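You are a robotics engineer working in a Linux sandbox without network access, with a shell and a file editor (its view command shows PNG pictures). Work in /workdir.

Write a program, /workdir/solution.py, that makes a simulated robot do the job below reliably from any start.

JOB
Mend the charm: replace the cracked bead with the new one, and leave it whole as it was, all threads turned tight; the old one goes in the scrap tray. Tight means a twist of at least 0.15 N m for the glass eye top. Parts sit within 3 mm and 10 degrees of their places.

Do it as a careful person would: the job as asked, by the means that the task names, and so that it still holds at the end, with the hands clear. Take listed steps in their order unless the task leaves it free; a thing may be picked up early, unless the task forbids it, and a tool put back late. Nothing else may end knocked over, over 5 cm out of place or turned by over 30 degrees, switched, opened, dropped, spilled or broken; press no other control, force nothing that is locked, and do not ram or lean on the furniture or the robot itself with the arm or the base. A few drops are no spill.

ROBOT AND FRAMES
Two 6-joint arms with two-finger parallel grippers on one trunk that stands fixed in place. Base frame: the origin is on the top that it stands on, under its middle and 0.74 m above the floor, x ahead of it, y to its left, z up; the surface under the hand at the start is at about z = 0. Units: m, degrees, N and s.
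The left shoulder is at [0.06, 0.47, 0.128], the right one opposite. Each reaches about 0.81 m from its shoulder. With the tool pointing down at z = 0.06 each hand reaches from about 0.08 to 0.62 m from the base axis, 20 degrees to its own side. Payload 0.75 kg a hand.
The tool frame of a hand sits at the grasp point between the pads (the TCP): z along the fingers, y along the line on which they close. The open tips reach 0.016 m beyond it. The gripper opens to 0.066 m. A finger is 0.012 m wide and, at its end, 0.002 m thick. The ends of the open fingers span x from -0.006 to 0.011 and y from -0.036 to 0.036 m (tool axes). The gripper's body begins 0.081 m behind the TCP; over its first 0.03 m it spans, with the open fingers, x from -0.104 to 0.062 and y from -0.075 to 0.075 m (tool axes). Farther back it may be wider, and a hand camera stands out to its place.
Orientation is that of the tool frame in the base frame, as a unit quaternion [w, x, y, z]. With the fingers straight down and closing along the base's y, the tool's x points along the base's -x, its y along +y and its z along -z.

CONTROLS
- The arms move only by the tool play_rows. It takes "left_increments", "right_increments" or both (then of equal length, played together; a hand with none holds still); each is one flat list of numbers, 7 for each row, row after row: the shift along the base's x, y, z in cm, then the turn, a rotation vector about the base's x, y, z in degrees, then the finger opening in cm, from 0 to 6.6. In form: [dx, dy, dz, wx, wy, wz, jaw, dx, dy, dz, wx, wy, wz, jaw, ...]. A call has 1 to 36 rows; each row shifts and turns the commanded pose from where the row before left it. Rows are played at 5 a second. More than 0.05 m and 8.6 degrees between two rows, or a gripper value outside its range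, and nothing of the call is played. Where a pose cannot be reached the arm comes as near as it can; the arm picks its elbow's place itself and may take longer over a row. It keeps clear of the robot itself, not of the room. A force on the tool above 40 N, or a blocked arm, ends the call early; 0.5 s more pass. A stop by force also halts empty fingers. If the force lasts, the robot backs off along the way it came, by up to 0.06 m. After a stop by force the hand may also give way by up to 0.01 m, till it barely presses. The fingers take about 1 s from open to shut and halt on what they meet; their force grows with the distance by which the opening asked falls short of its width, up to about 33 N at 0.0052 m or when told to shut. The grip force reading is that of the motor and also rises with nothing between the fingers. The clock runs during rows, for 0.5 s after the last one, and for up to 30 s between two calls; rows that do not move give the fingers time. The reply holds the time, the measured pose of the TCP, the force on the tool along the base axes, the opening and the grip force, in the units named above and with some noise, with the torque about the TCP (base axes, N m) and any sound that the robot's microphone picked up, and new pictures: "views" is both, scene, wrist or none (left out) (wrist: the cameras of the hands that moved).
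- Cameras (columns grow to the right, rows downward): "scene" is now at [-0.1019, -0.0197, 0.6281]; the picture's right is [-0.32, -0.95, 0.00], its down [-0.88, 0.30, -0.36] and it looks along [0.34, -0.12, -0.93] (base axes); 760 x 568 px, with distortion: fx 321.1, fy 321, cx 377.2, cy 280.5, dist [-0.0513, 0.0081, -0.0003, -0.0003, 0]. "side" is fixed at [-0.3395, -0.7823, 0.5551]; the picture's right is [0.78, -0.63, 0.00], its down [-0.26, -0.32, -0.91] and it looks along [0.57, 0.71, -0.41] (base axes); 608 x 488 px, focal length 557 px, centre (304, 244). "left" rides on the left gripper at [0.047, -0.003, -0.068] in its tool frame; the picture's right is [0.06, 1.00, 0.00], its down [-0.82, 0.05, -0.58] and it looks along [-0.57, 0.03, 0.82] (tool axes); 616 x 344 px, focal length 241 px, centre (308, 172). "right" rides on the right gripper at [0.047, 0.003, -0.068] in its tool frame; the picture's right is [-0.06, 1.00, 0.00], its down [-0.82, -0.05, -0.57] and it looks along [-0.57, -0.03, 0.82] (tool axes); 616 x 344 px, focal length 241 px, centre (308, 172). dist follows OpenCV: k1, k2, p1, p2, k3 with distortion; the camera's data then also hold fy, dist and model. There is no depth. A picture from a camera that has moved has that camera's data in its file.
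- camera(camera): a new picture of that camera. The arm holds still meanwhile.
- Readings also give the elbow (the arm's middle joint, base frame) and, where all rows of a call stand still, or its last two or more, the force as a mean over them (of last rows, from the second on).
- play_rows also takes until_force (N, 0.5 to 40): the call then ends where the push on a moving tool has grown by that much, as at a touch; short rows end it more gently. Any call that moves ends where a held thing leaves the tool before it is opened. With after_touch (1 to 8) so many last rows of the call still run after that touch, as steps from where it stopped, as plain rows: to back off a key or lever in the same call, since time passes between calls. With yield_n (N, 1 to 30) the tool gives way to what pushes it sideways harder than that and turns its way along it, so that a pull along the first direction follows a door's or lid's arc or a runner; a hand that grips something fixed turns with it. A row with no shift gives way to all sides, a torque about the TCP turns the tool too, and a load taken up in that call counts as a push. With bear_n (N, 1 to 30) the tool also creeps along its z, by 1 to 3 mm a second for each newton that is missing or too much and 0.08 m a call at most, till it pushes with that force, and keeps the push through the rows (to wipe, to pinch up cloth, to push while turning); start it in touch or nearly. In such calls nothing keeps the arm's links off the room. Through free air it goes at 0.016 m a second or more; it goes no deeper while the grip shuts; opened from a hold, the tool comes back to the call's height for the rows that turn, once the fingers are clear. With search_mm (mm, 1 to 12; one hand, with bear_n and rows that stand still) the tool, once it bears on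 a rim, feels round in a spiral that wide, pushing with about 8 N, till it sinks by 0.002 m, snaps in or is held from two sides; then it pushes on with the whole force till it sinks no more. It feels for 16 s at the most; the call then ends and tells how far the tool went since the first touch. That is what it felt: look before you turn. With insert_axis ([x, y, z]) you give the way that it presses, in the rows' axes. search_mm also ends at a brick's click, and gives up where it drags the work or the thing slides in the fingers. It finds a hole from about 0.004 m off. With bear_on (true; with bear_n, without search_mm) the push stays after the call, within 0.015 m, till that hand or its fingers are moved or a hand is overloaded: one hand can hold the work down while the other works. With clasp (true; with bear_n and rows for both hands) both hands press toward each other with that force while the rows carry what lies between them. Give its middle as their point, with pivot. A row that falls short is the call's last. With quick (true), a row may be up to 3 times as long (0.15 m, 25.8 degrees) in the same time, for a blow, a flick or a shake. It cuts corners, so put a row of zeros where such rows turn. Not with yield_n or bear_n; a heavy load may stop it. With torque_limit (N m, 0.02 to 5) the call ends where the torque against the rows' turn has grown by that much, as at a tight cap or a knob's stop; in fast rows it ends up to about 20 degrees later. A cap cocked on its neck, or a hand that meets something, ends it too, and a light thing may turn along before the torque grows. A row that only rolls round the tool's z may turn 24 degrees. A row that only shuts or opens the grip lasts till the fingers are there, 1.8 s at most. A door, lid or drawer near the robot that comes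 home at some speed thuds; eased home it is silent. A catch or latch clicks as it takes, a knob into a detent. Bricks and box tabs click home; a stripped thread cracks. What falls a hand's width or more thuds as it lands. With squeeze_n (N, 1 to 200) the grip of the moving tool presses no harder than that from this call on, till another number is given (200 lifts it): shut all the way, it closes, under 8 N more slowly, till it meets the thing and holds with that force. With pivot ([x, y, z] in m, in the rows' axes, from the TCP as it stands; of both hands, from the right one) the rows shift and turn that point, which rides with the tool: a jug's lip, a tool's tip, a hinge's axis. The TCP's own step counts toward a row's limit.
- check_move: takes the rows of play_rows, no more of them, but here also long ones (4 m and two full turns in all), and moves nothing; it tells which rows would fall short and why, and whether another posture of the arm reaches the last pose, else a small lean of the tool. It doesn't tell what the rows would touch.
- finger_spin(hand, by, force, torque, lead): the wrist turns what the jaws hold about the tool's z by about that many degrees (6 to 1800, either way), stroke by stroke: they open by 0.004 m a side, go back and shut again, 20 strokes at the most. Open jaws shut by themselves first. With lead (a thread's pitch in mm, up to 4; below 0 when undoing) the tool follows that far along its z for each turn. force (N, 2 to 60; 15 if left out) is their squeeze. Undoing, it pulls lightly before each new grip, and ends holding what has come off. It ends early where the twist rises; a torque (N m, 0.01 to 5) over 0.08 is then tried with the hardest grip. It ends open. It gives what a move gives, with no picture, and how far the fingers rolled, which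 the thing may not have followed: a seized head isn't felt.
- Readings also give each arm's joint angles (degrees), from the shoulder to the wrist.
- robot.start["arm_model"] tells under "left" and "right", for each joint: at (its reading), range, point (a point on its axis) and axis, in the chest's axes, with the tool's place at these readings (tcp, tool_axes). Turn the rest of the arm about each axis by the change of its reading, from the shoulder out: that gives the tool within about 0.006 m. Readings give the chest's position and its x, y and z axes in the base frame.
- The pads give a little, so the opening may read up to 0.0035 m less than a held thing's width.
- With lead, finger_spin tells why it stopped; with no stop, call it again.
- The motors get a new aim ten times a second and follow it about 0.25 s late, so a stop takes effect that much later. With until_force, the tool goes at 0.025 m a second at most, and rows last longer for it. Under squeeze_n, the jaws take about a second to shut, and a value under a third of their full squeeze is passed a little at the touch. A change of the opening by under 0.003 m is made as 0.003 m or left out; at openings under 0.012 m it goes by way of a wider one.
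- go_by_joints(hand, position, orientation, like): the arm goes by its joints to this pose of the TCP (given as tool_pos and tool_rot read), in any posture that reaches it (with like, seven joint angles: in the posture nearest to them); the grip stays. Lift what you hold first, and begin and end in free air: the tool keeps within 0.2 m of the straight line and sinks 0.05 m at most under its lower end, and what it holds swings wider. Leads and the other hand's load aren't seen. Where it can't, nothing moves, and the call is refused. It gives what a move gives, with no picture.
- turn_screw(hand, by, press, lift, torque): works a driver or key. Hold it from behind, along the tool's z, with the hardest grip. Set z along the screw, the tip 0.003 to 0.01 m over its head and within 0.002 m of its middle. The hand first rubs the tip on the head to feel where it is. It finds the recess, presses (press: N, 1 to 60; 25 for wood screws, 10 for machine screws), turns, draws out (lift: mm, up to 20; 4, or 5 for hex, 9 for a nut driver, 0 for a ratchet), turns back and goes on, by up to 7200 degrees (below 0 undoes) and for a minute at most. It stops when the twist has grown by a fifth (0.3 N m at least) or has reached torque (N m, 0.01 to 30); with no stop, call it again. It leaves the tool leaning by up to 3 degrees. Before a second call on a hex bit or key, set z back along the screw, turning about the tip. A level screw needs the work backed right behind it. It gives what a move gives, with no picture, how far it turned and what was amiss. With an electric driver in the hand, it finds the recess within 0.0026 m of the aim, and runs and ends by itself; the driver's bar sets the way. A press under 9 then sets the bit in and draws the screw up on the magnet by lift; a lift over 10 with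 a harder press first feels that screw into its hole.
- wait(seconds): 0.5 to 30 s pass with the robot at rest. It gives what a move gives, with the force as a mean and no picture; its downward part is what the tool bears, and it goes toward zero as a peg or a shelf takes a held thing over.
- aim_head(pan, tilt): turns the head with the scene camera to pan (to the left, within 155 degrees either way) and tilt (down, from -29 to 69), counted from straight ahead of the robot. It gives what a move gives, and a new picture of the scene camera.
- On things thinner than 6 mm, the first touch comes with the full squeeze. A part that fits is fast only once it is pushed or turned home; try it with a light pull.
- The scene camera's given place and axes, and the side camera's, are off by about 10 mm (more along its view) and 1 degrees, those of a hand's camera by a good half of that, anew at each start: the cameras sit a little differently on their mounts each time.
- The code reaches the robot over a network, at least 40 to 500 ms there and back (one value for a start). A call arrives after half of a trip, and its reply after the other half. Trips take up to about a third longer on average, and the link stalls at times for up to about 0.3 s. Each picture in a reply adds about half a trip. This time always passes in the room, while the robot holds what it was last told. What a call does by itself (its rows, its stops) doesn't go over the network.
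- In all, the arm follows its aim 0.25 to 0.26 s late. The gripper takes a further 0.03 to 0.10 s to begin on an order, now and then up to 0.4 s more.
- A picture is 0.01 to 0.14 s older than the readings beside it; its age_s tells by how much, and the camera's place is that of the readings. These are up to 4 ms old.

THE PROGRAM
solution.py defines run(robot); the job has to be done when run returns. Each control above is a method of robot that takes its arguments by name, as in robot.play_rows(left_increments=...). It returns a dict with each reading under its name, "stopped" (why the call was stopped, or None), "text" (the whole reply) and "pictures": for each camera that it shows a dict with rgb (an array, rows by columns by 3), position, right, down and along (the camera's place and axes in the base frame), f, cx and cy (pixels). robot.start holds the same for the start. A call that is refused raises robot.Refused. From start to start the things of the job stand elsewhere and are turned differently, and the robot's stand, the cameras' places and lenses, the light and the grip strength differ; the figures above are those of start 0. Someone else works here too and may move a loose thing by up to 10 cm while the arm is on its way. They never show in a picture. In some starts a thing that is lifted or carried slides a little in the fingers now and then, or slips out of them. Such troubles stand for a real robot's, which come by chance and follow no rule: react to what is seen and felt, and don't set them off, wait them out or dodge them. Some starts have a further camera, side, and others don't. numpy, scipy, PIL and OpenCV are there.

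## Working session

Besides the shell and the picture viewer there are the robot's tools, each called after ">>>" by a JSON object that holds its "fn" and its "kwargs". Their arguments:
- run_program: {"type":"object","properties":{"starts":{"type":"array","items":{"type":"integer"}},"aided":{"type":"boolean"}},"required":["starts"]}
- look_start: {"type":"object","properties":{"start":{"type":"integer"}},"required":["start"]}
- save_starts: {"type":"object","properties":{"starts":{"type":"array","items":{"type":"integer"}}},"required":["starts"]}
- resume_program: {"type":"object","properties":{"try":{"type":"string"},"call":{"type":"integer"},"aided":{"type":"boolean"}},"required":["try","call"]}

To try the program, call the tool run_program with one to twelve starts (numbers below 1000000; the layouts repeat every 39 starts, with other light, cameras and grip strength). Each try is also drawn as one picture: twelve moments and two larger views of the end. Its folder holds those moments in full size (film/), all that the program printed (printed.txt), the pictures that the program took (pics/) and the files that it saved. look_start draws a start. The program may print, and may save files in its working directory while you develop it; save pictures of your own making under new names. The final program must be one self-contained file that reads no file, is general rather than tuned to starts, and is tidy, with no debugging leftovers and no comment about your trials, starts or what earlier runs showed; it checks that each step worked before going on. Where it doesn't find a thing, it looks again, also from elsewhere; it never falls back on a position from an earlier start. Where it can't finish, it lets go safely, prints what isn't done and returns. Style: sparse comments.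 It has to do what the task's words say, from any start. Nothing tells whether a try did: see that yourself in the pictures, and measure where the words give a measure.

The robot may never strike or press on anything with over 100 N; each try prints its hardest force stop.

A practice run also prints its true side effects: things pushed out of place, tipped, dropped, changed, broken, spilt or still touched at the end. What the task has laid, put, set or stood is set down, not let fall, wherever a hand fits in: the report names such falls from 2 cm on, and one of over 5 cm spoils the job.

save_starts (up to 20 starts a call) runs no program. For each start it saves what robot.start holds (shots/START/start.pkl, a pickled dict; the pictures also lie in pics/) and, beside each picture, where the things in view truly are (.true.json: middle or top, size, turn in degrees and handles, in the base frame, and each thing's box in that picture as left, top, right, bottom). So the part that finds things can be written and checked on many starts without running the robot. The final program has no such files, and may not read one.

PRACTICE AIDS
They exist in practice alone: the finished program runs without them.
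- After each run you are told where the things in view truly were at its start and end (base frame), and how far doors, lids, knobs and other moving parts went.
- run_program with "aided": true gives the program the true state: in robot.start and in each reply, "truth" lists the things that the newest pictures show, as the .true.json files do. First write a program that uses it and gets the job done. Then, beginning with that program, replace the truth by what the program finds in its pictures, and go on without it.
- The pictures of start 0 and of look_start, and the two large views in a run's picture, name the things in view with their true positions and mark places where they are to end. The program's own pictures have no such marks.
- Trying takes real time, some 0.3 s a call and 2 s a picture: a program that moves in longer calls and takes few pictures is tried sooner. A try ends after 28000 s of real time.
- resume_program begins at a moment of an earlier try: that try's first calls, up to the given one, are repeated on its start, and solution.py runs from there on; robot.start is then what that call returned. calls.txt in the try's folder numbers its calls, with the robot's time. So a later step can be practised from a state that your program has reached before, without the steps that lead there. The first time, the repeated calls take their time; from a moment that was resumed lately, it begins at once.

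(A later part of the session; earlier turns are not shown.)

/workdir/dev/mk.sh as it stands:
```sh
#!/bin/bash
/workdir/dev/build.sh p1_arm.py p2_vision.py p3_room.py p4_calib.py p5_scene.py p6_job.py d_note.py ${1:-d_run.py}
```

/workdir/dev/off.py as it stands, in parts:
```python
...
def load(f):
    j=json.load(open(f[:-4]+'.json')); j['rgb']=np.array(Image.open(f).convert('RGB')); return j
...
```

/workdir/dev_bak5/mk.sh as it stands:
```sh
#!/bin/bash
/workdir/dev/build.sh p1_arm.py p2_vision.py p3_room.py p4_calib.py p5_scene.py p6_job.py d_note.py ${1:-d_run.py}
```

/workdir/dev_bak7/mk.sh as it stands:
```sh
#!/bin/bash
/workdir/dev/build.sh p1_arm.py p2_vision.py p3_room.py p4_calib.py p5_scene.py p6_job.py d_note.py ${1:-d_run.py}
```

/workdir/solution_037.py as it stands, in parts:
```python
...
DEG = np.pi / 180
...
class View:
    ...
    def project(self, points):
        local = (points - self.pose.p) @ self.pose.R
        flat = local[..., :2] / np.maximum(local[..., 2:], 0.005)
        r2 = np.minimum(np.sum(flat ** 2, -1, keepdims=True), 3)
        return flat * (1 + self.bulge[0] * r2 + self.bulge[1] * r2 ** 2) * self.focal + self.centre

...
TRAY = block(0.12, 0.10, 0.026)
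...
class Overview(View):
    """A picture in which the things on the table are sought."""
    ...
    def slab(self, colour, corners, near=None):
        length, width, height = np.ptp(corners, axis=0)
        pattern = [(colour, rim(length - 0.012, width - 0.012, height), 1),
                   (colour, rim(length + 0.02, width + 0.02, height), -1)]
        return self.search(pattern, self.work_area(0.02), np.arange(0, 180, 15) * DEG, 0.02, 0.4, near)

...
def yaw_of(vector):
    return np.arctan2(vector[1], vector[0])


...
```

View /workdir/runs/037_start156/film.png

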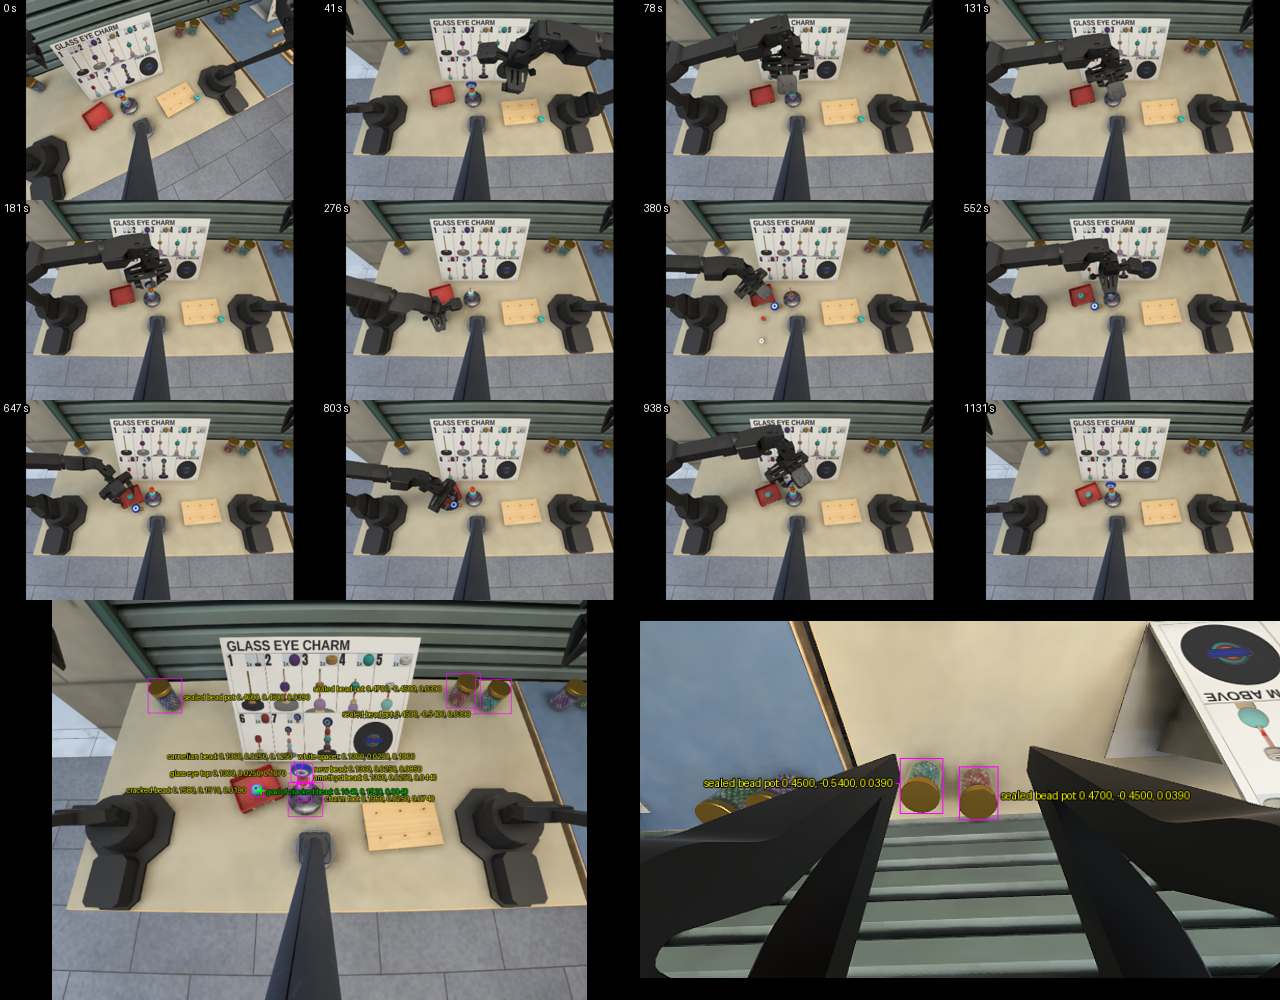

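```bash
cd /workdir; cat dev/pm.py; ls runs/037_start156/pics | grep png | tr '\n' ' ' | cut -c1-4000; echo; head -5 runs/037_start156/calls.txt; grep -n -i "stop\|aim_head" runs/037_start156/calls.txt | cut -c1-200 | head -60; sed -n 645,668p solution.py
```

```text
import sys,cv2,glob,json,numpy as np
ims=[]
for a in sys.argv[2:]:
    run,rng=a.split(':'); lo,hi=map(int,(rng+'-'+rng).split('-')[:2])
    for f in sorted(glob.glob(f'/workdir/runs/{run}/pics/*.png')):
        n=int(f.split('/')[-1].split('_')[0])
        if lo<=n<=hi and 'scene' not in f and 'side' not in f:
            im=cv2.imread(f); j=json.load(open(f[:-3]+'json')); p=j.get('position')
            cv2.putText(im,f"{run[4:]} {f.split('/')[-1][:-4]} {np.round(p,3)}",(5,15),0,0.5,(0,0,255),1); ims.append(im)
c=int(sys.argv[1])
while len(ims)%c: ims.append(ims[0]*0)
cv2.imwrite('/tmp/m.png',np.vstack([np.hstack(ims[i:i+c]) for i in range(0,len(ims),c)]))
000_left.png 000_right.png 000_scene.png 000_side.png 008_scene.png 010_left.png 013_left.png 016_left.png 019_left.png 021_left.png 024_scene.png 027_right.png 029_right.png 032_right.png 035_right.png 037_right.png 041_scene.png 046_left.png 047_left.png 050_left.png 052_left.png 063_left.png 074_left.png 083_left.png 093_left.png 103_left.png 113_left.png 121_left.png 131_left.png 141_left.png 151_left.png 161_left.png 170_left.png 178_left.png 187_left.png 190_scene.png 195_left.png 197_left.png 203_left.png 216_left.png 227_left.png 232_left.png 235_left.png 240_left.png 326_left.png 340_left.png 419_left.png 422_left.png 427_left.png 431_left.png 443_left.png 449_right.png 452_right.png 455_right.png 457_right.png 462_right.png 465_right.png 467_right.png 469_right.png 493_right.png 499_left.png 503_left.png 505_left.png 508_left.png 511_left.png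 513_left.png 515_left.png 517_left.png 520_left.png 539_left.png 543_left.png 547_left.png 549_left.png 554_left.png 557_left.png 559_left.png 561_left.png 563_left.png 565_left.png 588_left.png 593_left.png 596_left.png 602_left.png 606_left.png 609_left.png 612_left.png 618_left.png 621_left.png 626_left.png 629_left.png 635_left.png 639_left.png 645_left.png 649_left.png 656_left.png 660_left.png 666_left.png 671_left.png 677_left.png 681_left.png 687_left.png 692_left.png 694_left.png 702_left.png 706_left.png 708_left.png 713_left.png 764_left.png 776_left.png 779_left.png 782_left.png 784_left.png 787_left.png 792_left.png 805_left.png 808_left.png 811_left.png 813_left.png 818_left.png 821_left.png 823_left.png 825_left.png 827_left.png 829_left.png 843_left.png 852_left.png 860_left.png 869_left.png 879_left.png 886_left.png 895_left.png 904_left.png 914_left.png 923_left.png 932_left.png 941_left.png 949_left.png 957_left.png 960_left.png 

1 0.8 s go_by_joints
2 1.6 s play_rows
3 4.3 s play_rows
4 5.1 s go_by_joints
5 5.9 s play_rows
7:7 8.2 s aim_head
19:19 35.7 s aim_head
32:32 65.0 s aim_head
160:160 247.8 s aim_head
        """Fits the body from each of several poses and gives the best result."""
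        fits = [self.fit(pieces, self.shift_onto(pieces, pose, reach) if reach else pose, spread) for pose in poses]
        return max(fits, key=lambda fit: fit[1])

    def spots(self, part, height):
        """Where at this height there are patches like the part, the likeliest first."""
        layer, light, found, places = self.colours[part.colour], self.image.max(2), [], []
        kernel = np.ones((7, 7) if part.flat else (3, 3))
        for level in (0.2, 0.4, 0.6, 0.8):
            mask = cv2.morphologyEx((layer > level).astype(np.uint8), cv2.MORPH_CLOSE, kernel)
            _, _, stats, middles = cv2.connectedComponentsWithStats(mask * (self.hidden == 0))
            spots = self.at_height(middles[1:], height)
            radius = part.width / 2 * self.focal[0] / ((spots - self.pose.p) @ self.pose.axis)
            area = np.pi * radius ** 2 * (0.35 if part.flat else 1)
            odd = np.abs(np.log(stats[1:, 4] / area)) + np.abs(np.log(stats[1:, 2:4].max(1) / (2 * radius)))
            for k in np.flatnonzero(odd < 1.8):
                core, inner, outer = (middles[k + 1] + circle(far * radius[k])[None, :, :2]
                                      for far in (0.15, 0.55, 1.6))
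                doubt = odd[k] + 2 * (self.sample(layer, outer).mean() - self.sample(layer, inner).mean())
                doubt -= self.sample(self.colours["table"], outer).mean()
                if part.pale:
                    bore = self.sample(light, core).min() / (np.median(self.sample(light, inner)) + 1)
                    doubt += 2 * ramp(bore, 0.7, 0.9)
                found.append((doubt, spots[k]))
```

```bash
cd /workdir; python3 dev/pm.py 3 037_start156:593-660
```

```text
(no output)
```

View /tmp/m.png

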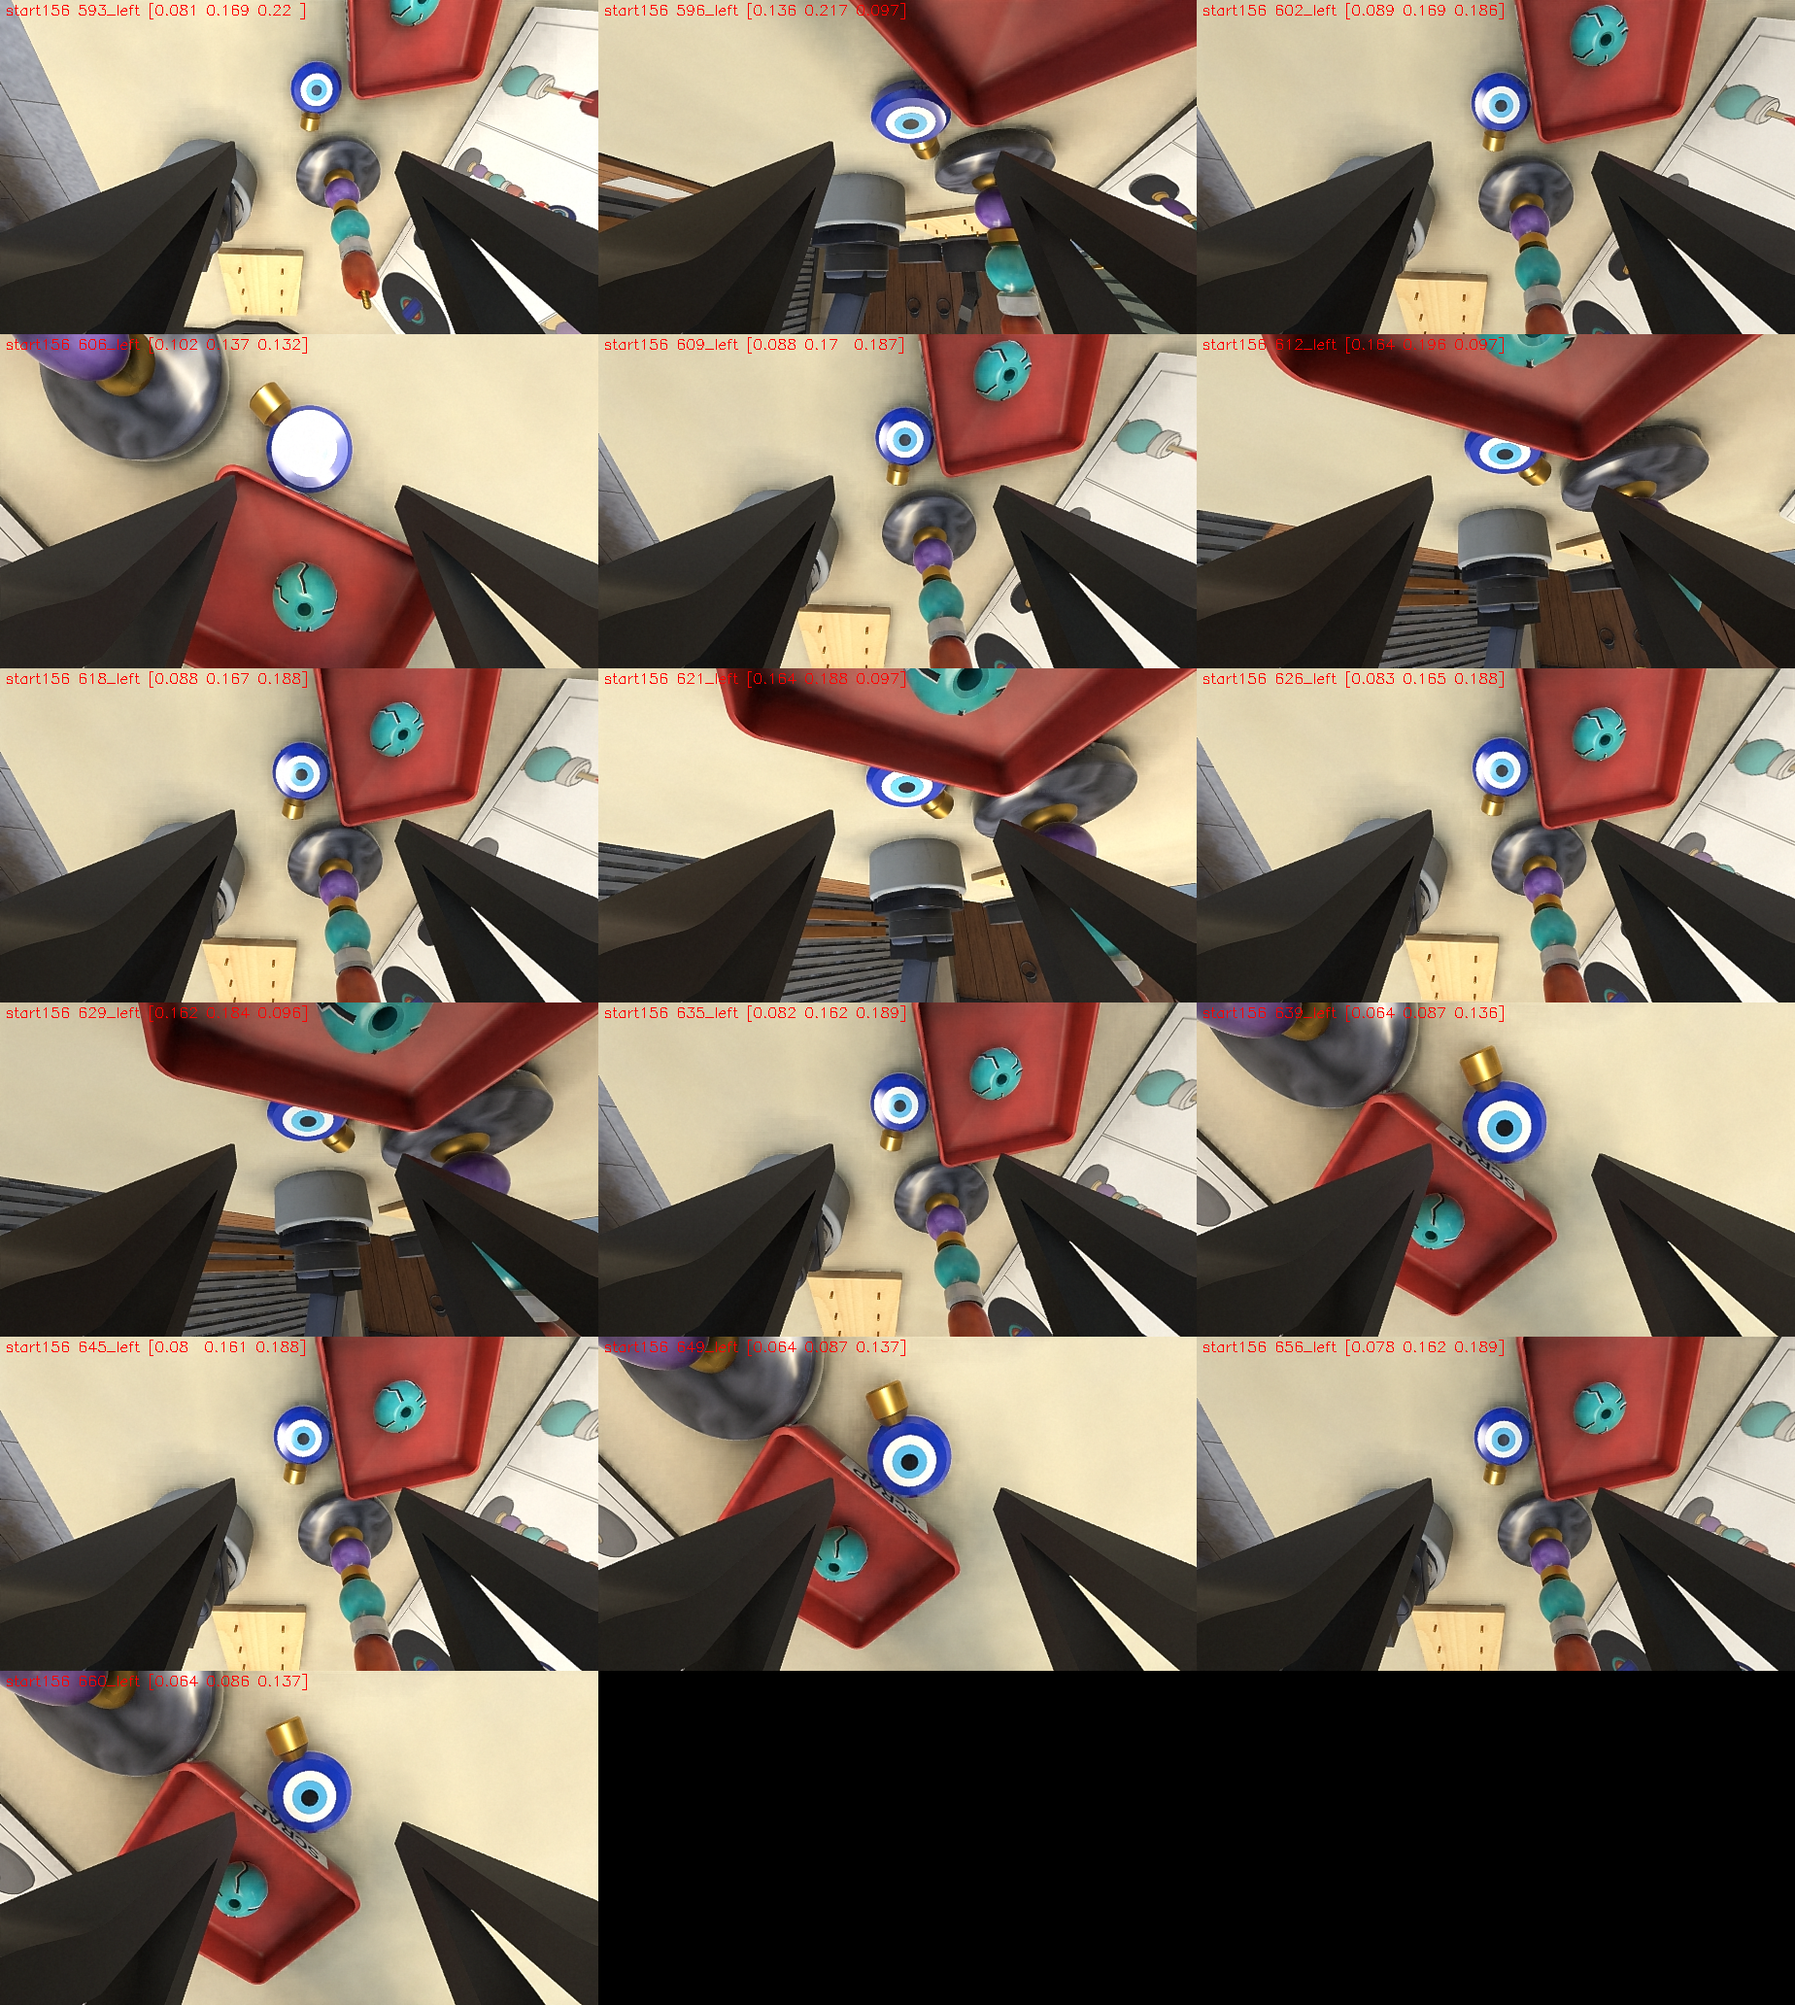

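```bash
cd /workdir/dev; cat p3_room.py; grep -n "WALLS\|^TRAY\|^PEGS\|^BOARD\|^FINGER" -A3 p1_arm.py p2_vision.py p5_scene.py | head -70
```

```text
# ---------------------------------------------------------------- the room

def post(place, radius, height):
    ring = heading(np.arange(8) * 45 * DEG) * radius * 1.06 + place * [1, 1, 0]
    return np.vstack([ring, ring + height * UP])


def block(length, width, height):
    return np.array([[x * length / 2, y * width / 2, z * height] for x in (-1, 1) for y in (-1, 1) for z in (0, 1)])


TRAY = block(0.12, 0.10, 0.026)
WALLS = [wall * [side, side, 1] for side in (1, -1)
         for wall in (block(0.004, 0.10, 0.026) + [0.058, 0, 0], block(0.12, 0.004, 0.026) + [0, 0.048, 0])]
BOARD = block(0.19, 0.124, 0.012)
PEGS = [block(0.005, 0.005, 0.021) + [x, y, 0] for x in (-0.064, 0, 0.064) for y in (-0.032, 0.032)]
LEAFLET = np.array([[x * 0.21, y, z] for x in (-1, 1) for y, z in ((-0.0965, 0), (0, 0.265), (0.0965, 0))])
PRINTED = LEAFLET * [1, 0.85, 0.85] + 0.04 * UP

# Balls (x, y, z, radius) that fill a finger, and the rest of the hand.
FINGER_BALLS = np.array([[4, 2, 11, 5], [3, 5, 0, 9], [2, 12, -20, 15], [0, 22, -50, 25]]) * MM
HAND_BALLS = np.array([[x, y, -109, 29] for x in (-22, 32) for y in (-50, 0, 50)]
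                      + [[-78, 0, -107, 28], [52, 0, -76, 22], [0, 0, -150, 45], [0, 0, -200, 45]]) * MM


class Room:
    """The things to keep clear of, and ways between them."""

    def __init__(self, arms):
        self.solids = {"table": np.array([[0.0, 0.0, 1.0, 0.0]])}
        origin = np.zeros(3)
        self.put("mast foot", post(origin, 0.052, 0.09))
        self.put("mast", np.vstack([post(origin, 0.03, 0) + end for end in ([0, 0, 0.07], [-0.17, 0, 0.62])]))
        for arm in arms:
            self.put(arm.side + " plate", post(arm.shoulder, 0.105, 0.02))
            self.put(arm.side + " tail", block(0.14, 0.11, 0.08) + arm.shoulder * [1, 1, 0] - [0.14, 0, 0])
            self.put(arm.side + " shoulder", post(arm.shoulder, 0.075, 0.16))

    def put(self, name, points):
        self.solids[name] = np.unique(ConvexHull(points).equations.round(6), axis=0)

    def remove(self, name):
        self.solids.pop(name, None)

    def gap(self, points, skip=()):
        """The distance of points from the solids whose names don't begin with one of skip."""
        return np.min([(points @ planes[:, :3].T + planes[:, 3]).max(-1)
                       for name, planes in self.solids.items() if not name.startswith(tuple(skip))], 0)

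    def clearance(self, arm, q, skip=(), opening=None, load=True):
        """The least distance of hand, forearm and load from the room, for each posture."""
        finger = FINGER_BALLS + [0, (opening or max(arm.opening, 0.01)) / 2, 0, 0]
        balls = [HAND_BALLS, finger, finger * [1, -1, 1, 1]]
        if arm.held and load:
            balls += [np.r_[arm.hold(z * UP), arm.held.width / 2][None] for z in (0, 0.012 - arm.held.below)]
        balls = np.vstack(balls)
        elbow, wrist, tcp, R = arm.links(np.atleast_2d(q))
        hand = self.gap(tcp[:, None] + balls[:, :3] @ np.swapaxes(R, 1, 2), skip) - balls[:, 3]
        forearm = self.gap(np.linspace(wrist, elbow, 5)[1:4], (arm.side + " shoulder", *skip)) - 0.04
        return np.minimum(hand.min(1), forearm.min(0))

    def route(self, arm, goal, margin):
        """Postures to pass on the way to the goal with this much room to spare, or None."""
        nodes = [arm.q, goal]
        for q in nodes[:2]:
            pose = arm.forward(q)
            bearing, distance = arm.bearing(pose.p), arm.distance(pose.p)
            ways = UP, -pose.axis, UP - 0.4 * heading(bearing)
            nodes += [arm.solve(pose.p + way * far, pose.R) for way in ways for far in (0.03, 0.07, 0.14)]
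            nearer = max(distance - 0.06, 0.22)
            for radius, height in [(nearer, 0.2), (nearer, 0.28), (0.3, 0.2), (0.25, 0.33), (0.4, 0.33)]:
                place = arm.shoulder * [1, 1, 0] + radius * heading(bearing) + height * UP
                nodes.append(np.r_[arm.solve(place, downward(bearing))[:5], q[5]])
        nodes = np.array(nodes)
        gaps = self.clearance(arm, nodes)
        gaps[:2] -= 0.002 if margin > 0.01 else 0.005
        usable = (gaps > min(margin, *gaps[:2])) & (arm.slack(nodes) > 0)
        usable[:2] = True
        nodes = nodes[usable]
        costs = norm((nodes[:, None] - nodes) * [0.5, 0.5, 0.3, 0.2, 0.2, 0.02]) + 0.05
        checked = set()
        while True:
            lengths, before = dijkstra(costs, indices=0, return_predecessors=True)
            if not np.isfinite(lengths[1]):
                return None
            path = [1]
            while path[0]:
                path.insert(0, before[path[0]])
            legs = [leg for leg in zip(path, path[1:]) if leg not in checked]
            if not legs:
                return nodes[path[1:]]
            for a, b in legs:
                checked.add((a, b))
                way = np.linspace(nodes[a], nodes[b], 40)
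                tcp = arm.links(way)[2]
                ends = [gaps[k] + 0.1 * norm(tcp - tcp[-k]) for k in (0, 1) if k in (a, b)]
                if np.any(self.clearance(arm, way) < np.min([np.full(40, margin), *ends], 0)):
                    costs[a, b] = 0

    def travel(self, arm, goal):
        routes = (self.route(arm, arm.solve(goal.p, goal.R), margin) for margin in (0.02, 0.012, 0.005))
        route = next((route for route in routes if route is not None), None)
        if route is None:
            raise Trouble("there is no free way")
        for q in route:
            if not arm.sweep(q):
                raise Trouble("the arm was stopped on its way")
            arm.get_in_step()
p2_vision.py:31:FINGER = [np.array(piece) * MM for piece in (
p2_vision.py-32-    [[9.4, 0, 15.8], [-1, 0, 15.8], [12.2, 8.5, 0], [15, 19, -16], [14.5, 2.5, -16], [-12, 2.8, -16], [-10, 19, -16]],
p2_vision.py-33-    [[15, 19, -16], [14.5, 2.5, -16], [-12, 2.8, -16], [22, 50, -40], [22, 5, -50], [-24, 5, -50], [-20, 50, -50]])]
p2_vision.py-34-
```

```bash
cd /workdir/dev; sed -n 1,150p p2_vision.py; cat p5_scene.py
```

```text
# ---------------------------------------------------------------- shapes

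def lathe(profile):
    """Points of a turned body; the profile is (height, radius) in mm."""
    ring = heading(np.arange(72) * 5 * DEG)
    return np.vstack([radius * ring + height * UP for height, radius in profile]) * MM


def ball(radius, height):
    angles = np.linspace(-1, 1, 19) * np.arcsin(height / 2 / radius)
    return lathe(zip(radius * np.sin(angles), radius * np.cos(angles)))


def drum(radius, height, bevel):
    half = height / 2
    return lathe([(-half, radius - bevel), (bevel - half, radius), (half - bevel, radius), (half, radius - bevel)])


def circle(radius, z=0.0):
    return heading(np.arange(12) * 30 * DEG) * radius + z * UP


def raised(pieces, height):
    return [(colour, points + height * UP) for colour, points in pieces]


# Convex pieces of a finger at y > 0, with the jaws shut.
TIP = np.array([[12.2, 8.24, 0], [9.4, 0, 15.8], [-1.0, 0, 15.8], [-9.9, 2.35, -10]]) * MM
FINGER = [np.array(piece) * MM for piece in (
    [[9.4, 0, 15.8], [-1, 0, 15.8], [12.2, 8.5, 0], [15, 19, -16], [14.5, 2.5, -16], [-12, 2.8, -16], [-10, 19, -16]],
    [[15, 19, -16], [14.5, 2.5, -16], [-12, 2.8, -16], [22, 50, -40], [22, 5, -50], [-24, 5, -50], [-20, 50, -50]])]

BASE = [("foot", lathe([(0, 43), (2, 45), (14, 45), (18.5, 39)])),
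        ("brass", lathe([(18.5, 15.8), (20.5, 15.8), (28, 9)])),
        ("violet", ball(17.1, 31) + 43.3 * MM * UP),
        ("brass", drum(11, 12, 2.2) + 65 * MM * UP)]
ROD_RADIUS, ROD_TOP = 2.5, 147
MOUTH = 13.3 * MM
# The spacer's wall has the table's shade, so its caps and its bore are looked for too.
SPACER_DETAILS = [(colour, lathe(profile) * [1, 1, side]) for side in (1, -1) for colour, profile in (
    ("bore", [(4.6, 3.1), (6.1, 0)]), ("white", [(3.6, 12), (6, 9.6)]))] + [("wall", drum(12, 12, 2.4) * [1, 1, 0.99])]
BORES = [("print", lathe([(side * 12.4, 3.0)])) for side in (1, -1)]
EYES = [("print", lathe([(side * height, radius)])[:, [0, 2, 1]]) for side in (1, -1)
        for height, radius in ((6.5, 4.57), (6.33, 9.15), (6.2, 13.7))]


class Part:
    """A loose part. Its frame sits where it is gripped, z along its bore."""

    def __init__(self, name, pieces, seat, width, below, above, depth):
        self.name, self.pieces, self.colour = name, pieces, pieces[-1][0]
        self.seat, self.width, self.below, self.above = seat * MM, width * MM, below * MM, above * MM
        self.round, self.flat, self.pale = (self.colour == colour for colour in ("teal", "blue", "white"))
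        details = {"white": SPACER_DETAILS, "orange": BORES + pieces, "blue": EYES + pieces}
        self.details = details.get(self.colour, pieces)
        self.grip = np.array([0 if self.flat else 3, 0, depth]) * MM
        self.gape = self.width + 0.018
        self.points = np.vstack([points[::3] for _, points in pieces])
        self.where, self.pose, self.last = "rod", None, None
        # A bead that has slipped is taken up and set down again, wherever it has landed; so many tries are left.
        self.retakes = 0

    def lose(self, near):
        self.where, self.pose, self.last = "table", None, near

    def standing(self, place, yaw=0.0):
        return Pose(np.r_[place[:2], self.below], turn_z(yaw))

    def resting(self, place):
        """The upright and the other poses in which it can have come to rest."""
        yaws = np.arange(0, 360, 20) * DEG
        upright = [self.standing(place, yaw) for yaw in yaws[:9 if self.flat else 1]]
        lying = [Pose(np.r_[place[:2], 0.012], turn_z(yaw) @ turn([90 * DEG, 0, 0]))
                 for yaw in yaws[:18 if self.flat else 9]]
        return upright, [] if self.round else upright + lying

    def extent(self, R, direction):
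        """How far the part, turned so, reaches from its middle along a direction."""
        return (np.einsum("...i,...ij->...j", direction, R) @ self.points.T).max(-1)


def make_parts():
    bead = [("teal", ball(16.05, 29))]
    spacer = [("white", drum(12, 12, 2.4))]
    carnelian = [("orange", lathe([(z, 12 - 3.5 * abs(z / 13) ** 2.6) for z in np.linspace(-13, 13, 9)]))]
    top = [("brass", lathe([(-37, 8.9), (-25, 8.9)])), ("brass", lathe([(-25, 8.9), (-20, 4.6)])),
           ("blue", drum(22, 11.8, 2.7)[:, [0, 2, 1]])]
    return (Part("cracked bead", bead, 85.4, 32, 14.5, 14.5, 8), Part("new bead", bead, 85.4, 32, 14.5, 14.5, 8),
            Part("white spacer", spacer, 106, 24, 6, 6, 12.5), Part("carnelian bead", carnelian, 125, 24, 13, 13, 12),
            Part("glass eye top", top, 175, 44, 37, 22, 8))


# ---------------------------------------------------------------- pictures

class View:
    """A picture with the pose of its camera."""

    def __init__(self, picture, pose=None):
        axes = np.array([picture["right"], picture["down"], picture["along"]]).T
        self.pose = pose or Pose(picture["position"], axes)
        self.image = picture["rgb"].astype(np.float32)
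        self.focal = np.array([picture["f"], picture.get("fy", picture["f"])])
        self.centre = np.array([picture["cx"], picture["cy"]]) - 0.5
        self.bulge = picture.get("dist", [0, 0])[:2]
        self.hidden = np.zeros(self.image.shape[:2], np.uint8)
        self._colours = None

    def project(self, points):
        local = (points - self.pose.p) @ self.pose.R
        flat = local[..., :2] / np.maximum(local[..., 2:], 0.005)
        r2 = np.minimum(np.sum(flat ** 2, -1, keepdims=True), 3)
        return flat * (1 + self.bulge[0] * r2 + self.bulge[1] * r2 ** 2) * self.focal + self.centre

    def ray(self, pixels):
        seen = flat = (np.asarray(pixels, float) - self.centre) / self.focal
        for _ in range(8):
            r2 = np.sum(flat ** 2, -1, keepdims=True)
            flat = seen / (1 + self.bulge[0] * r2 + self.bulge[1] * r2 ** 2)
        return unit(np.concatenate([flat, np.ones_like(flat[..., :1])], -1) @ self.pose.R.T)

    def at_height(self, pixels, height):
        ray = self.ray(pixels)
        return self.pose.p + ray * ((height - self.pose.p[2]) / np.minimum(ray[..., 2:], -0.01))

    def in_front(self, points):
        """The part of a convex body that lies before the camera."""
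        depth = (points - self.pose.p) @ self.pose.axis - 0.01
        if depth.min() > 0:
            return points
        points, depth = points[::len(points) // 60 + 1], depth[::len(points) // 60 + 1]
        a, b = np.nonzero((depth[:, None] > 0) & (depth <= 0))
        share = (depth[a] / (depth[a] - depth[b]))[:, None]
        return np.vstack([points[depth > 0], points[a] + share * (points[b] - points[a])])

    def paint(self, mask, points, value=1, rim=0):
        points = self.in_front(points)
        if not len(points):
            return
        hull = np.round(cv2.convexHull(self.project(points).astype(np.float32)) * 8).astype(np.int32)
        cv2.fillConvexPoly(mask, hull, value, shift=3)
        if rim:
            cv2.polylines(mask, [hull], True, value, 2 * rim + 1, shift=3)

    def hides(self, points, place):
        """Whether a convex body stands between the camera and a place."""
        planes = ConvexHull(points[::len(points) // 200 * 2 + 1]).equations
        sight = np.linspace(self.pose.p, place + 0.03 * unit(self.pose.p - place), 60)
        return np.any((sight @ planes[:, :3].T + planes[:, 3]).max(1) < 0)


# ---------------------------------------------------------------- finding the large things

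def grid(xs, ys, z=0.0):
    return np.array([[x, y, z] for x in xs for y in ys])


def rim(length, width, z, count=7):
    """Points round a rectangle."""
    steps = np.linspace(-0.45, 0.45, count)
    return np.vstack([grid(steps * length, [-width / 2, width / 2], z),
                      grid([-length / 2, length / 2], steps * width, z)])


class Overview(View):
    """A picture in which the things on the table are sought."""

    def search(self, pattern, places, yaws, step, least=1.0, near=None):
        """The pose on the table at which the pattern (layer, points, weight) fits best, and its score.

        least is the share of the points that should be in sight; near is a place to prefer."""
        poses = np.array([[*place[:2], yaw] for place in places for yaw in yaws])
        yaw_step = np.ptp(yaws) / len(yaws)
        around = np.mgrid[-1:2, -1:2, -1:2].reshape(3, -1).T * [step, step, yaw_step]
        for level in range(5):
            scores = 0 if near is None else -2 * norm((poses - near)[:, :2])
            axes = np.swapaxes(turn_z(poses[:, 2]), 1, 2)
            for name, points, weight in pattern:
                pixels = self.project(points @ axes + poses[:, None] * [1, 1, 0])
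                layer = cv2.GaussianBlur(self.colours[name], (0, 0), max(150 * step / 2 ** level, 0.7))
                column, row = np.moveaxis(np.clip(pixels + 0.5, 0, np.array(layer.shape[::-1]) - 1).astype(int), -1, 0)
                seen = self.inside(pixels) & (self.hidden[row, column] == 0)
                count = np.maximum(seen.sum(1), least * len(points))
                scores = scores + weight * np.sum(layer[row, column] * seen, 1) / count
            best = poses[np.argsort(-scores)[:30]]
            poses = np.unique((best[:, None] + around / 2 ** (level + 1)).reshape(-1, 3).round(6), axis=0)
        return Pose(best[0] * [1, 1, 0], turn_z(best[0, 2])), scores.max()

    def work_area(self, step):
        return grid(np.arange(-0.2, 0.42, step), np.arange(-0.42, 0.43, step))

    def leaflet(self):
        def face(points):
            up = points[:, 1] / 0.282 + 0.5
            return np.c_[points[:, 0], 0.0965 * (up - 1), 0.265 * up]

        middle = face(grid(np.linspace(-0.17, 0.17, 5), [-0.1, -0.02, 0.06]))
        self.colours["print"] = cv2.dilate(np.maximum(self.colours["violet"], self.colours["teal"]), np.ones((41, 41)))
        pattern = [("paper", face(rim(0.404, 0.266, 0)), 1), ("paper", face(rim(0.44, 0.302, 0)), -1),
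                   ("paper", middle, 0.5), ("print", middle, 0.6),
                   ("dark", face(circle(0.03) + [0.15, -0.08, 0]), 0.3)]
        places = grid(np.arange(-0.6, 0.62, 0.03), np.arange(-0.45, 0.46, 0.03))
        return self.search(pattern, places[norm(places) > 0.25], np.arange(-180, 180, 12) * DEG, 0.03, 0.7)

    def slab(self, colour, corners, near=None):
        length, width, height = np.ptp(corners, axis=0)
        pattern = [(colour, rim(length - 0.012, width - 0.012, height), 1),
                   (colour, rim(length + 0.02, width + 0.02, height), -1)]
        return self.search(pattern, self.work_area(0.02), np.arange(0, 180, 15) * DEG, 0.02, 0.4, near)

    def charm(self, parts):
        pattern = [("dark", circle(0.035, 0.017), 1), ("dark", circle(0.056, 0.008), -0.7)]
        for colour, height in [("violet", 0.043)] + [(part.colour, part.seat) for part in parts]:
            if colour != "white":
                self.colours[colour + " near"] = cv2.dilate(self.colours[colour], np.ones((9, 9)))
                pattern.append((colour + " near", height * UP[None], 0.4))
        places = self.work_area(0.01)
        in_sight = self.sample(self.hidden, self.project(places)[None])[0] == 0
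        pose, score = self.search(pattern, places[in_sight], [0.0], 0.01)
        return pose, score / sum(weight for _, _, weight in pattern if weight > 0)

    def bare(self, places, radius):
        """Whether the table is plain and empty round each place."""
        smooth = cv2.GaussianBlur(self.image, (0, 0), 1.1)
        plain = np.abs(smooth - cv2.GaussianBlur(smooth, (0, 0), 4)).max(2) < 0.04 * smooth.max(2)
        room = cv2.distanceTransform((plain * self.colours["table"]).astype(np.uint8), cv2.DIST_L2, 5)
        pixels = self.project(places)
        needed = radius * self.focal[0] / ((places - self.pose.p) @ self.pose.axis)
        return self.inside(pixels) & (self.sample(room, pixels[None])[0] > needed)
```

```bash
cd /workdir; cat runs/037_start156/pics/635_left.json; cat > /tmp/t156.py <<'E'
import sys; sys.path.insert(0,'/workdir')
import json, cv2, numpy as np
from solution_037 import *
ims=[]
for n in (593,602,609,618,635,656):
    f=f'/workdir/runs/037_start156/pics/{n}_left'
    j=json.load(open(f+'.json')); j['rgb']=cv2.imread(f+'.png')[:,:,::-1]
    v=Overview(j)
    pose,score=v.slab('red',TRAY,np.array([0.156,0.185,0]))
    print(n,pose.p,yaw_of(pose.R[:,0])/DEG,score)
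    im=cv2.imread(f+'.png')
    for z in (0,0.026):
        c=np.array([[x*0.06,y*0.05,z] for x,y in ((1,1),(1,-1),(-1,-1),(-1,1))])
        cv2.polylines(im,[v.project(pose(c)).astype(np.int32)],True,(0,255,0) if z else (255,0,0),1)
    ims.append(im)
cv2.imwrite('/tmp/m.png',np.vstack([np.hstack(ims[:3]),np.hstack(ims[3:])]))
E
python3 /tmp/t156.py; sed -n 195,215p runs/037_start156/calls.txt; cat dev/d_note.py
```

```text
{"position": [0.082, 0.1618, 0.1886], "right": [0.9903, 0.132, 0.0442], "down": [0.0816, -0.8078, 0.5839], "along": [0.1128, -0.5746, -0.8107], "f": 240.8, "cx": 308.0, "cy": 172.0, "age_s": 0.049}593 [0.17125 0.18    0.     ] 108.82811926916418 0.9676824934273711
602 [0.16625 0.1625  0.     ] 112.7343736290276 0.9496723685092704
609 [0.16875 0.16375 0.     ] 112.26563685683107 0.9501936121634829
618 [0.17    0.14625 0.     ] 111.87499423211088 0.9166079663419892
635 [0.16875 0.1325  0.     ] 111.87499423211088 0.8918622114601411
656 [0.17125 0.1325  0.     ] 111.87499423211088 0.8901423354866093
195 283.7 s play_rows
196 284.7 s play_rows
197 284.9 s check_move
198 287.0 s play_rows
199 288.2 s play_rows
200 289.0 s play_rows
201 292.5 s play_rows
202 293.3 s play_rows
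203 294.2 s play_rows
204 295.0 s play_rows
205 296.2 s play_rows
206 300.3 s play_rows
207 301.1 s play_rows
208 301.4 s check_move
209 301.6 s check_move
210 301.7 s check_move
211 301.8 s check_move
212 301.9 s check_move
213 302.0 s check_move
214 302.1 s check_move
215 302.2 s check_move


import pickle, time
np.set_printoptions(suppress=True, linewidth=200, precision=1)
def note(*a):
    with open('log.txt', 'a') as f:
        print(*[('%.2f' % x) if isinstance(x, (float, np.floating)) else x for x in a], file=f)

def truth(r, n):
    t = r.get('truth') or []; t = t['things'] if isinstance(t, dict) else t
    f = [x for x in t if x['name'] == n and 'centre' in x]
    return f[0] if f else None

def tr(r, n):
    t = truth(r, n)
    return (t['centre'], t['yaw'], t['tilt']) if t else None

def draw(view, items, name, k=2):
    im = cv2.resize(view.image.astype(np.uint8), None, fx=k, fy=k, interpolation=cv2.INTER_CUBIC)
    for pieces, pose in items:
        spots, _ = view.contour(pieces, pose)
        for a in view.project(spots):
            cv2.circle(im, tuple(np.round(((a + 0.5) * k - 0.5) * 8).astype(int)), 6, (0, 255, 0), -1, shift=3)
    cv2.imwrite(name, im[..., ::-1])

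def rel(r, n):
    a, b = truth(r, n), truth(r, 'charm foot')
    if not a or not b: return ''
    return 'TRUE rel %s tilt %.1f yaw %.0f | foot z %.1f tilt %.1f yaw %.0f' % ((np.array(a['centre']) - b['centre']) / MM + [0, 0, 73.5], a['tilt'], a['yaw'], b['centre'][2] / MM - 73.5, b['tilt'], b['yaw'])

class Counted:
    def __init__(self, robot, n=0):
        self.__dict__.update(r=robot, n=n, clock=0, last=robot.start)
    def __getattr__(self, k):
        v = getattr(self.r, k)
        if not callable(v) or k == 'Refused': return v
        def f(**a):
            out = v(**a)
            self.n += 1; self.last = out; self.clock = out.get('clock', self.clock)
            extra = [l for l in out['text'].split('\n') if 'sound' in l.lower() or 'hear' in l.lower()]
            if out['stopped'] or extra: note('   !! call', self.n, k, out['stopped'], extra)
            return out
        return f
    def __reduce__(self):
        return (int, (self.n,))

LOOKS = []
_look = Arm.look
def look(self):
    v = _look(self)
    LOOKS.append(dict(n=getattr(self.robot, 'n', 0), side=self.side, q=self.q, cam=(self.camera.p, self.camera.R), opening=self.opening, truth=self.reply.get('truth'), held=self.held and self.held.name,
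                      pic=dict(self.reply['pictures'][self.side], rgb=cv2.imencode('.png', self.reply['pictures'][self.side]['rgb'])[1])))
    pickle.dump(LOOKS[-1], open('looks.pkl', 'ab'))
    return v
Arm.look = look
```

View /tmp/m.png

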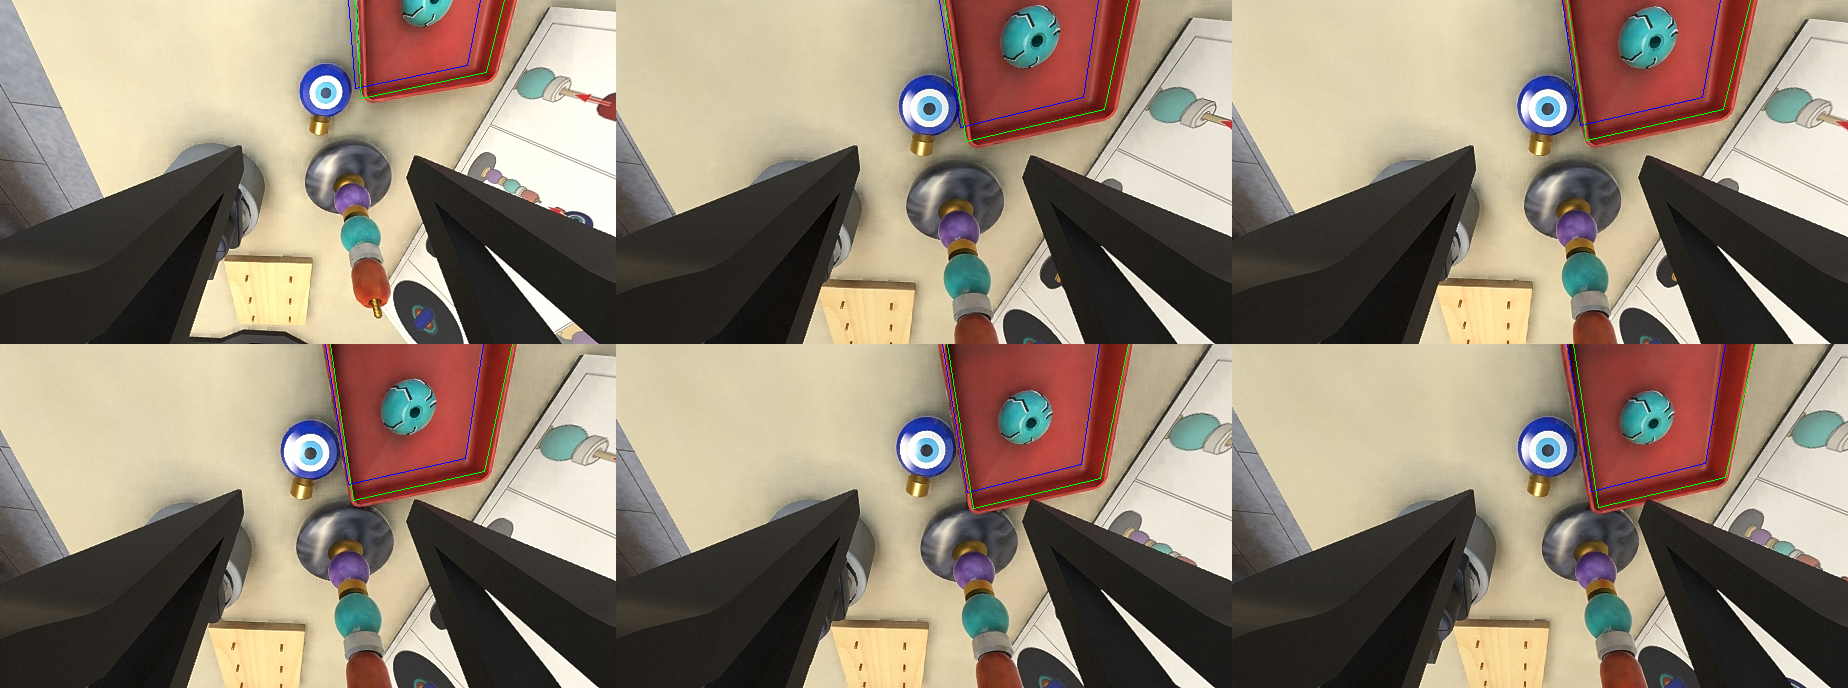

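```bash
cd /workdir; python3 - <<'E'
import json,glob
for f in glob.glob('shots/0/pics/*scene*.true.json')+glob.glob('shots/5/pics/*scene*.true.json'):
    j=json.load(open(f)); j=j['things'] if isinstance(j,dict) else j
    for t in j:
        if 'tray' in t['name'] or 'board' in t['name']: print(t)
E
awk '{print $4}' runs/037_start156/calls.txt | uniq -c | awk '$2=="check_move" && $1>2' ; grep -n check_move runs/037_start156/calls.txt | awk '{printf "%s ", $1}' | sed 's/:[0-9]*//g'; echo '{"troubles": 5}' > dev/conf.json; dev/mk.sh
```

```text
{'name': 'scrap tray', 'top': [0.156, 0.185, 0.004], 'size': [0.11, 0.09], 'yaw': -75.0}
{'name': 'scrap tray', 'centre': [0.156, 0.185, 0.013], 'size': [0.12, 0.1, 0.026], 'yaw': -75.0, 'tilt': 0, 'foot_top_z': [0.0, 0.026], 'box': [203, 275, 281, 348]}
{'name': 'scrap tray', 'top': [0.132, 0.188, 0.004], 'size': [0.11, 0.09], 'yaw': -63.0}
{'name': 'scrap tray', 'centre': [0.132, 0.188, 0.013], 'size': [0.12, 0.1, 0.026], 'yaw': -63.0, 'tilt': 0, 'foot_top_z': [0.0, 0.026], 'box': [310, 307, 373, 362]}
     10 check_move
     81 check_move
     25 check_move
     25 check_move
     19 check_move
     46 check_move
151 162 173 174 175 176 177 178 179 180 181 182 186 197 208 209 210 211 212 213 214 215 216 217 218 219 220 221 222 223 224 225 226 227 228 229 230 231 232 233 234 235 236 237 238 239 240 241 242 243 244 245 246 247 248 249 250 251 252 253 254 255 256 257 258 259 260 261 262 263 264 265 266 267 268 269 270 271 272 273 274 275 276 277 278 279 280 281 282 283 284 285 286 287 288 293 307 308 309 310 311 312 313 314 315 316 317 318 319 320 321 322 323 324 325 326 327 328 329 330 331 334 335 336 337 338 339 340 341 342 343 344 345 346 347 348 349 350 351 352 353 354 355 356 357 358 361 362 363 364 365 366 367 368 369 370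 371 372 373 374 375 376 377 378 379 395 414 459 501 549 557 564 572 580 588 598 608 618 628 638 652 663 664 665 666 667 668 669 670 671 672 673 674 675 676 677 678 679 680 681 682 683 684 685 686 687 688 689 690 691 692 693 694 695 696 697 698 699 700 701 702 703 704 705 706 707 708 713 727 735 740 755 
```

>>> {"fn": "run_program", "kwargs": {"starts": [156], "aided": true}}

```text
start 156: the program ran to its end; ended at 795 s after 628 calls; force stops 0; side effects: none; picture: runs/038_start156/film.png
truly, at the start (base frame, m): charm foot middle [0.137, 0.022, 0.074], turned -89.0 degrees; amethyst bead middle [0.137, 0.022, 0.044], turned -89.0 degrees; brass spacer middle [0.137, 0.022, 0.065], turned -89.0 degrees; new bead middle [0.026, -0.31, 0.027], turned 138.0 degrees; white spacer middle [0.137, 0.022, 0.106], turned -89.0 degrees; carnelian bead middle [0.137, 0.022, 0.125], turned -89.0 degrees; glass eye top middle [0.137, 0.022, 0.167], turned -89.0 degrees; cracked bead middle [0.137, 0.022, 0.085], turned -89.0 degrees; scrap tray top [0.156, 0.185, 0.004], turned -75.0 degrees; scrap tray middle [0.156, 0.185, 0.013], turned -75.0 degrees; sealed bead pot middle [0.45, -0.54, 0.039], turned -90.0 degrees; sealed bead pot middle [0.47, -0.45, 0.039], turned -90.0 degrees; leaflet middle [0.344, -0.014, 0.133], turned -90.0 degrees; sealed bead pot middle [0.46, 0.45, 0.039], turned -90.0 degrees
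truly, at the end (base frame, m): charm foot middle [0.143, 0.028, 0.074], turned -98.0 degrees; amethyst bead middle [0.143, 0.028, 0.043], turned -98.0 degrees; brass spacer middle [0.143, 0.028, 0.065], turned -98.0 degrees; new bead middle [0.143, 0.027, 0.085], turned 121.0 degrees; white spacer middle [0.144, 0.027, 0.106], turned -88.0 degrees; carnelian bead middle [0.144, 0.027, 0.125], turned -101.0 degrees; glass eye top middle [0.143, 0.028, 0.167], turned -108.0 degrees; cracked bead middle [0.151, 0.185, 0.019], turned -176.0 degrees; scrap tray top [0.156, 0.185, 0.004], turned -75.0 degrees; sealed bead pot middle [0.46, 0.45, 0.039], turned -90.0 degrees; sealed bead pot middle [0.45, -0.54, 0.039], turned -90.0 degrees; sealed bead pot middle [0.47, -0.45, 0.039], turned -90.0 degrees; scrap tray middle [0.156, 0.185, 0.013], turned -75.0 degrees
Trouble: the cracked bead can't be gripped where it is.
END checked True troubles 1 clock 795.3 calls 628
```

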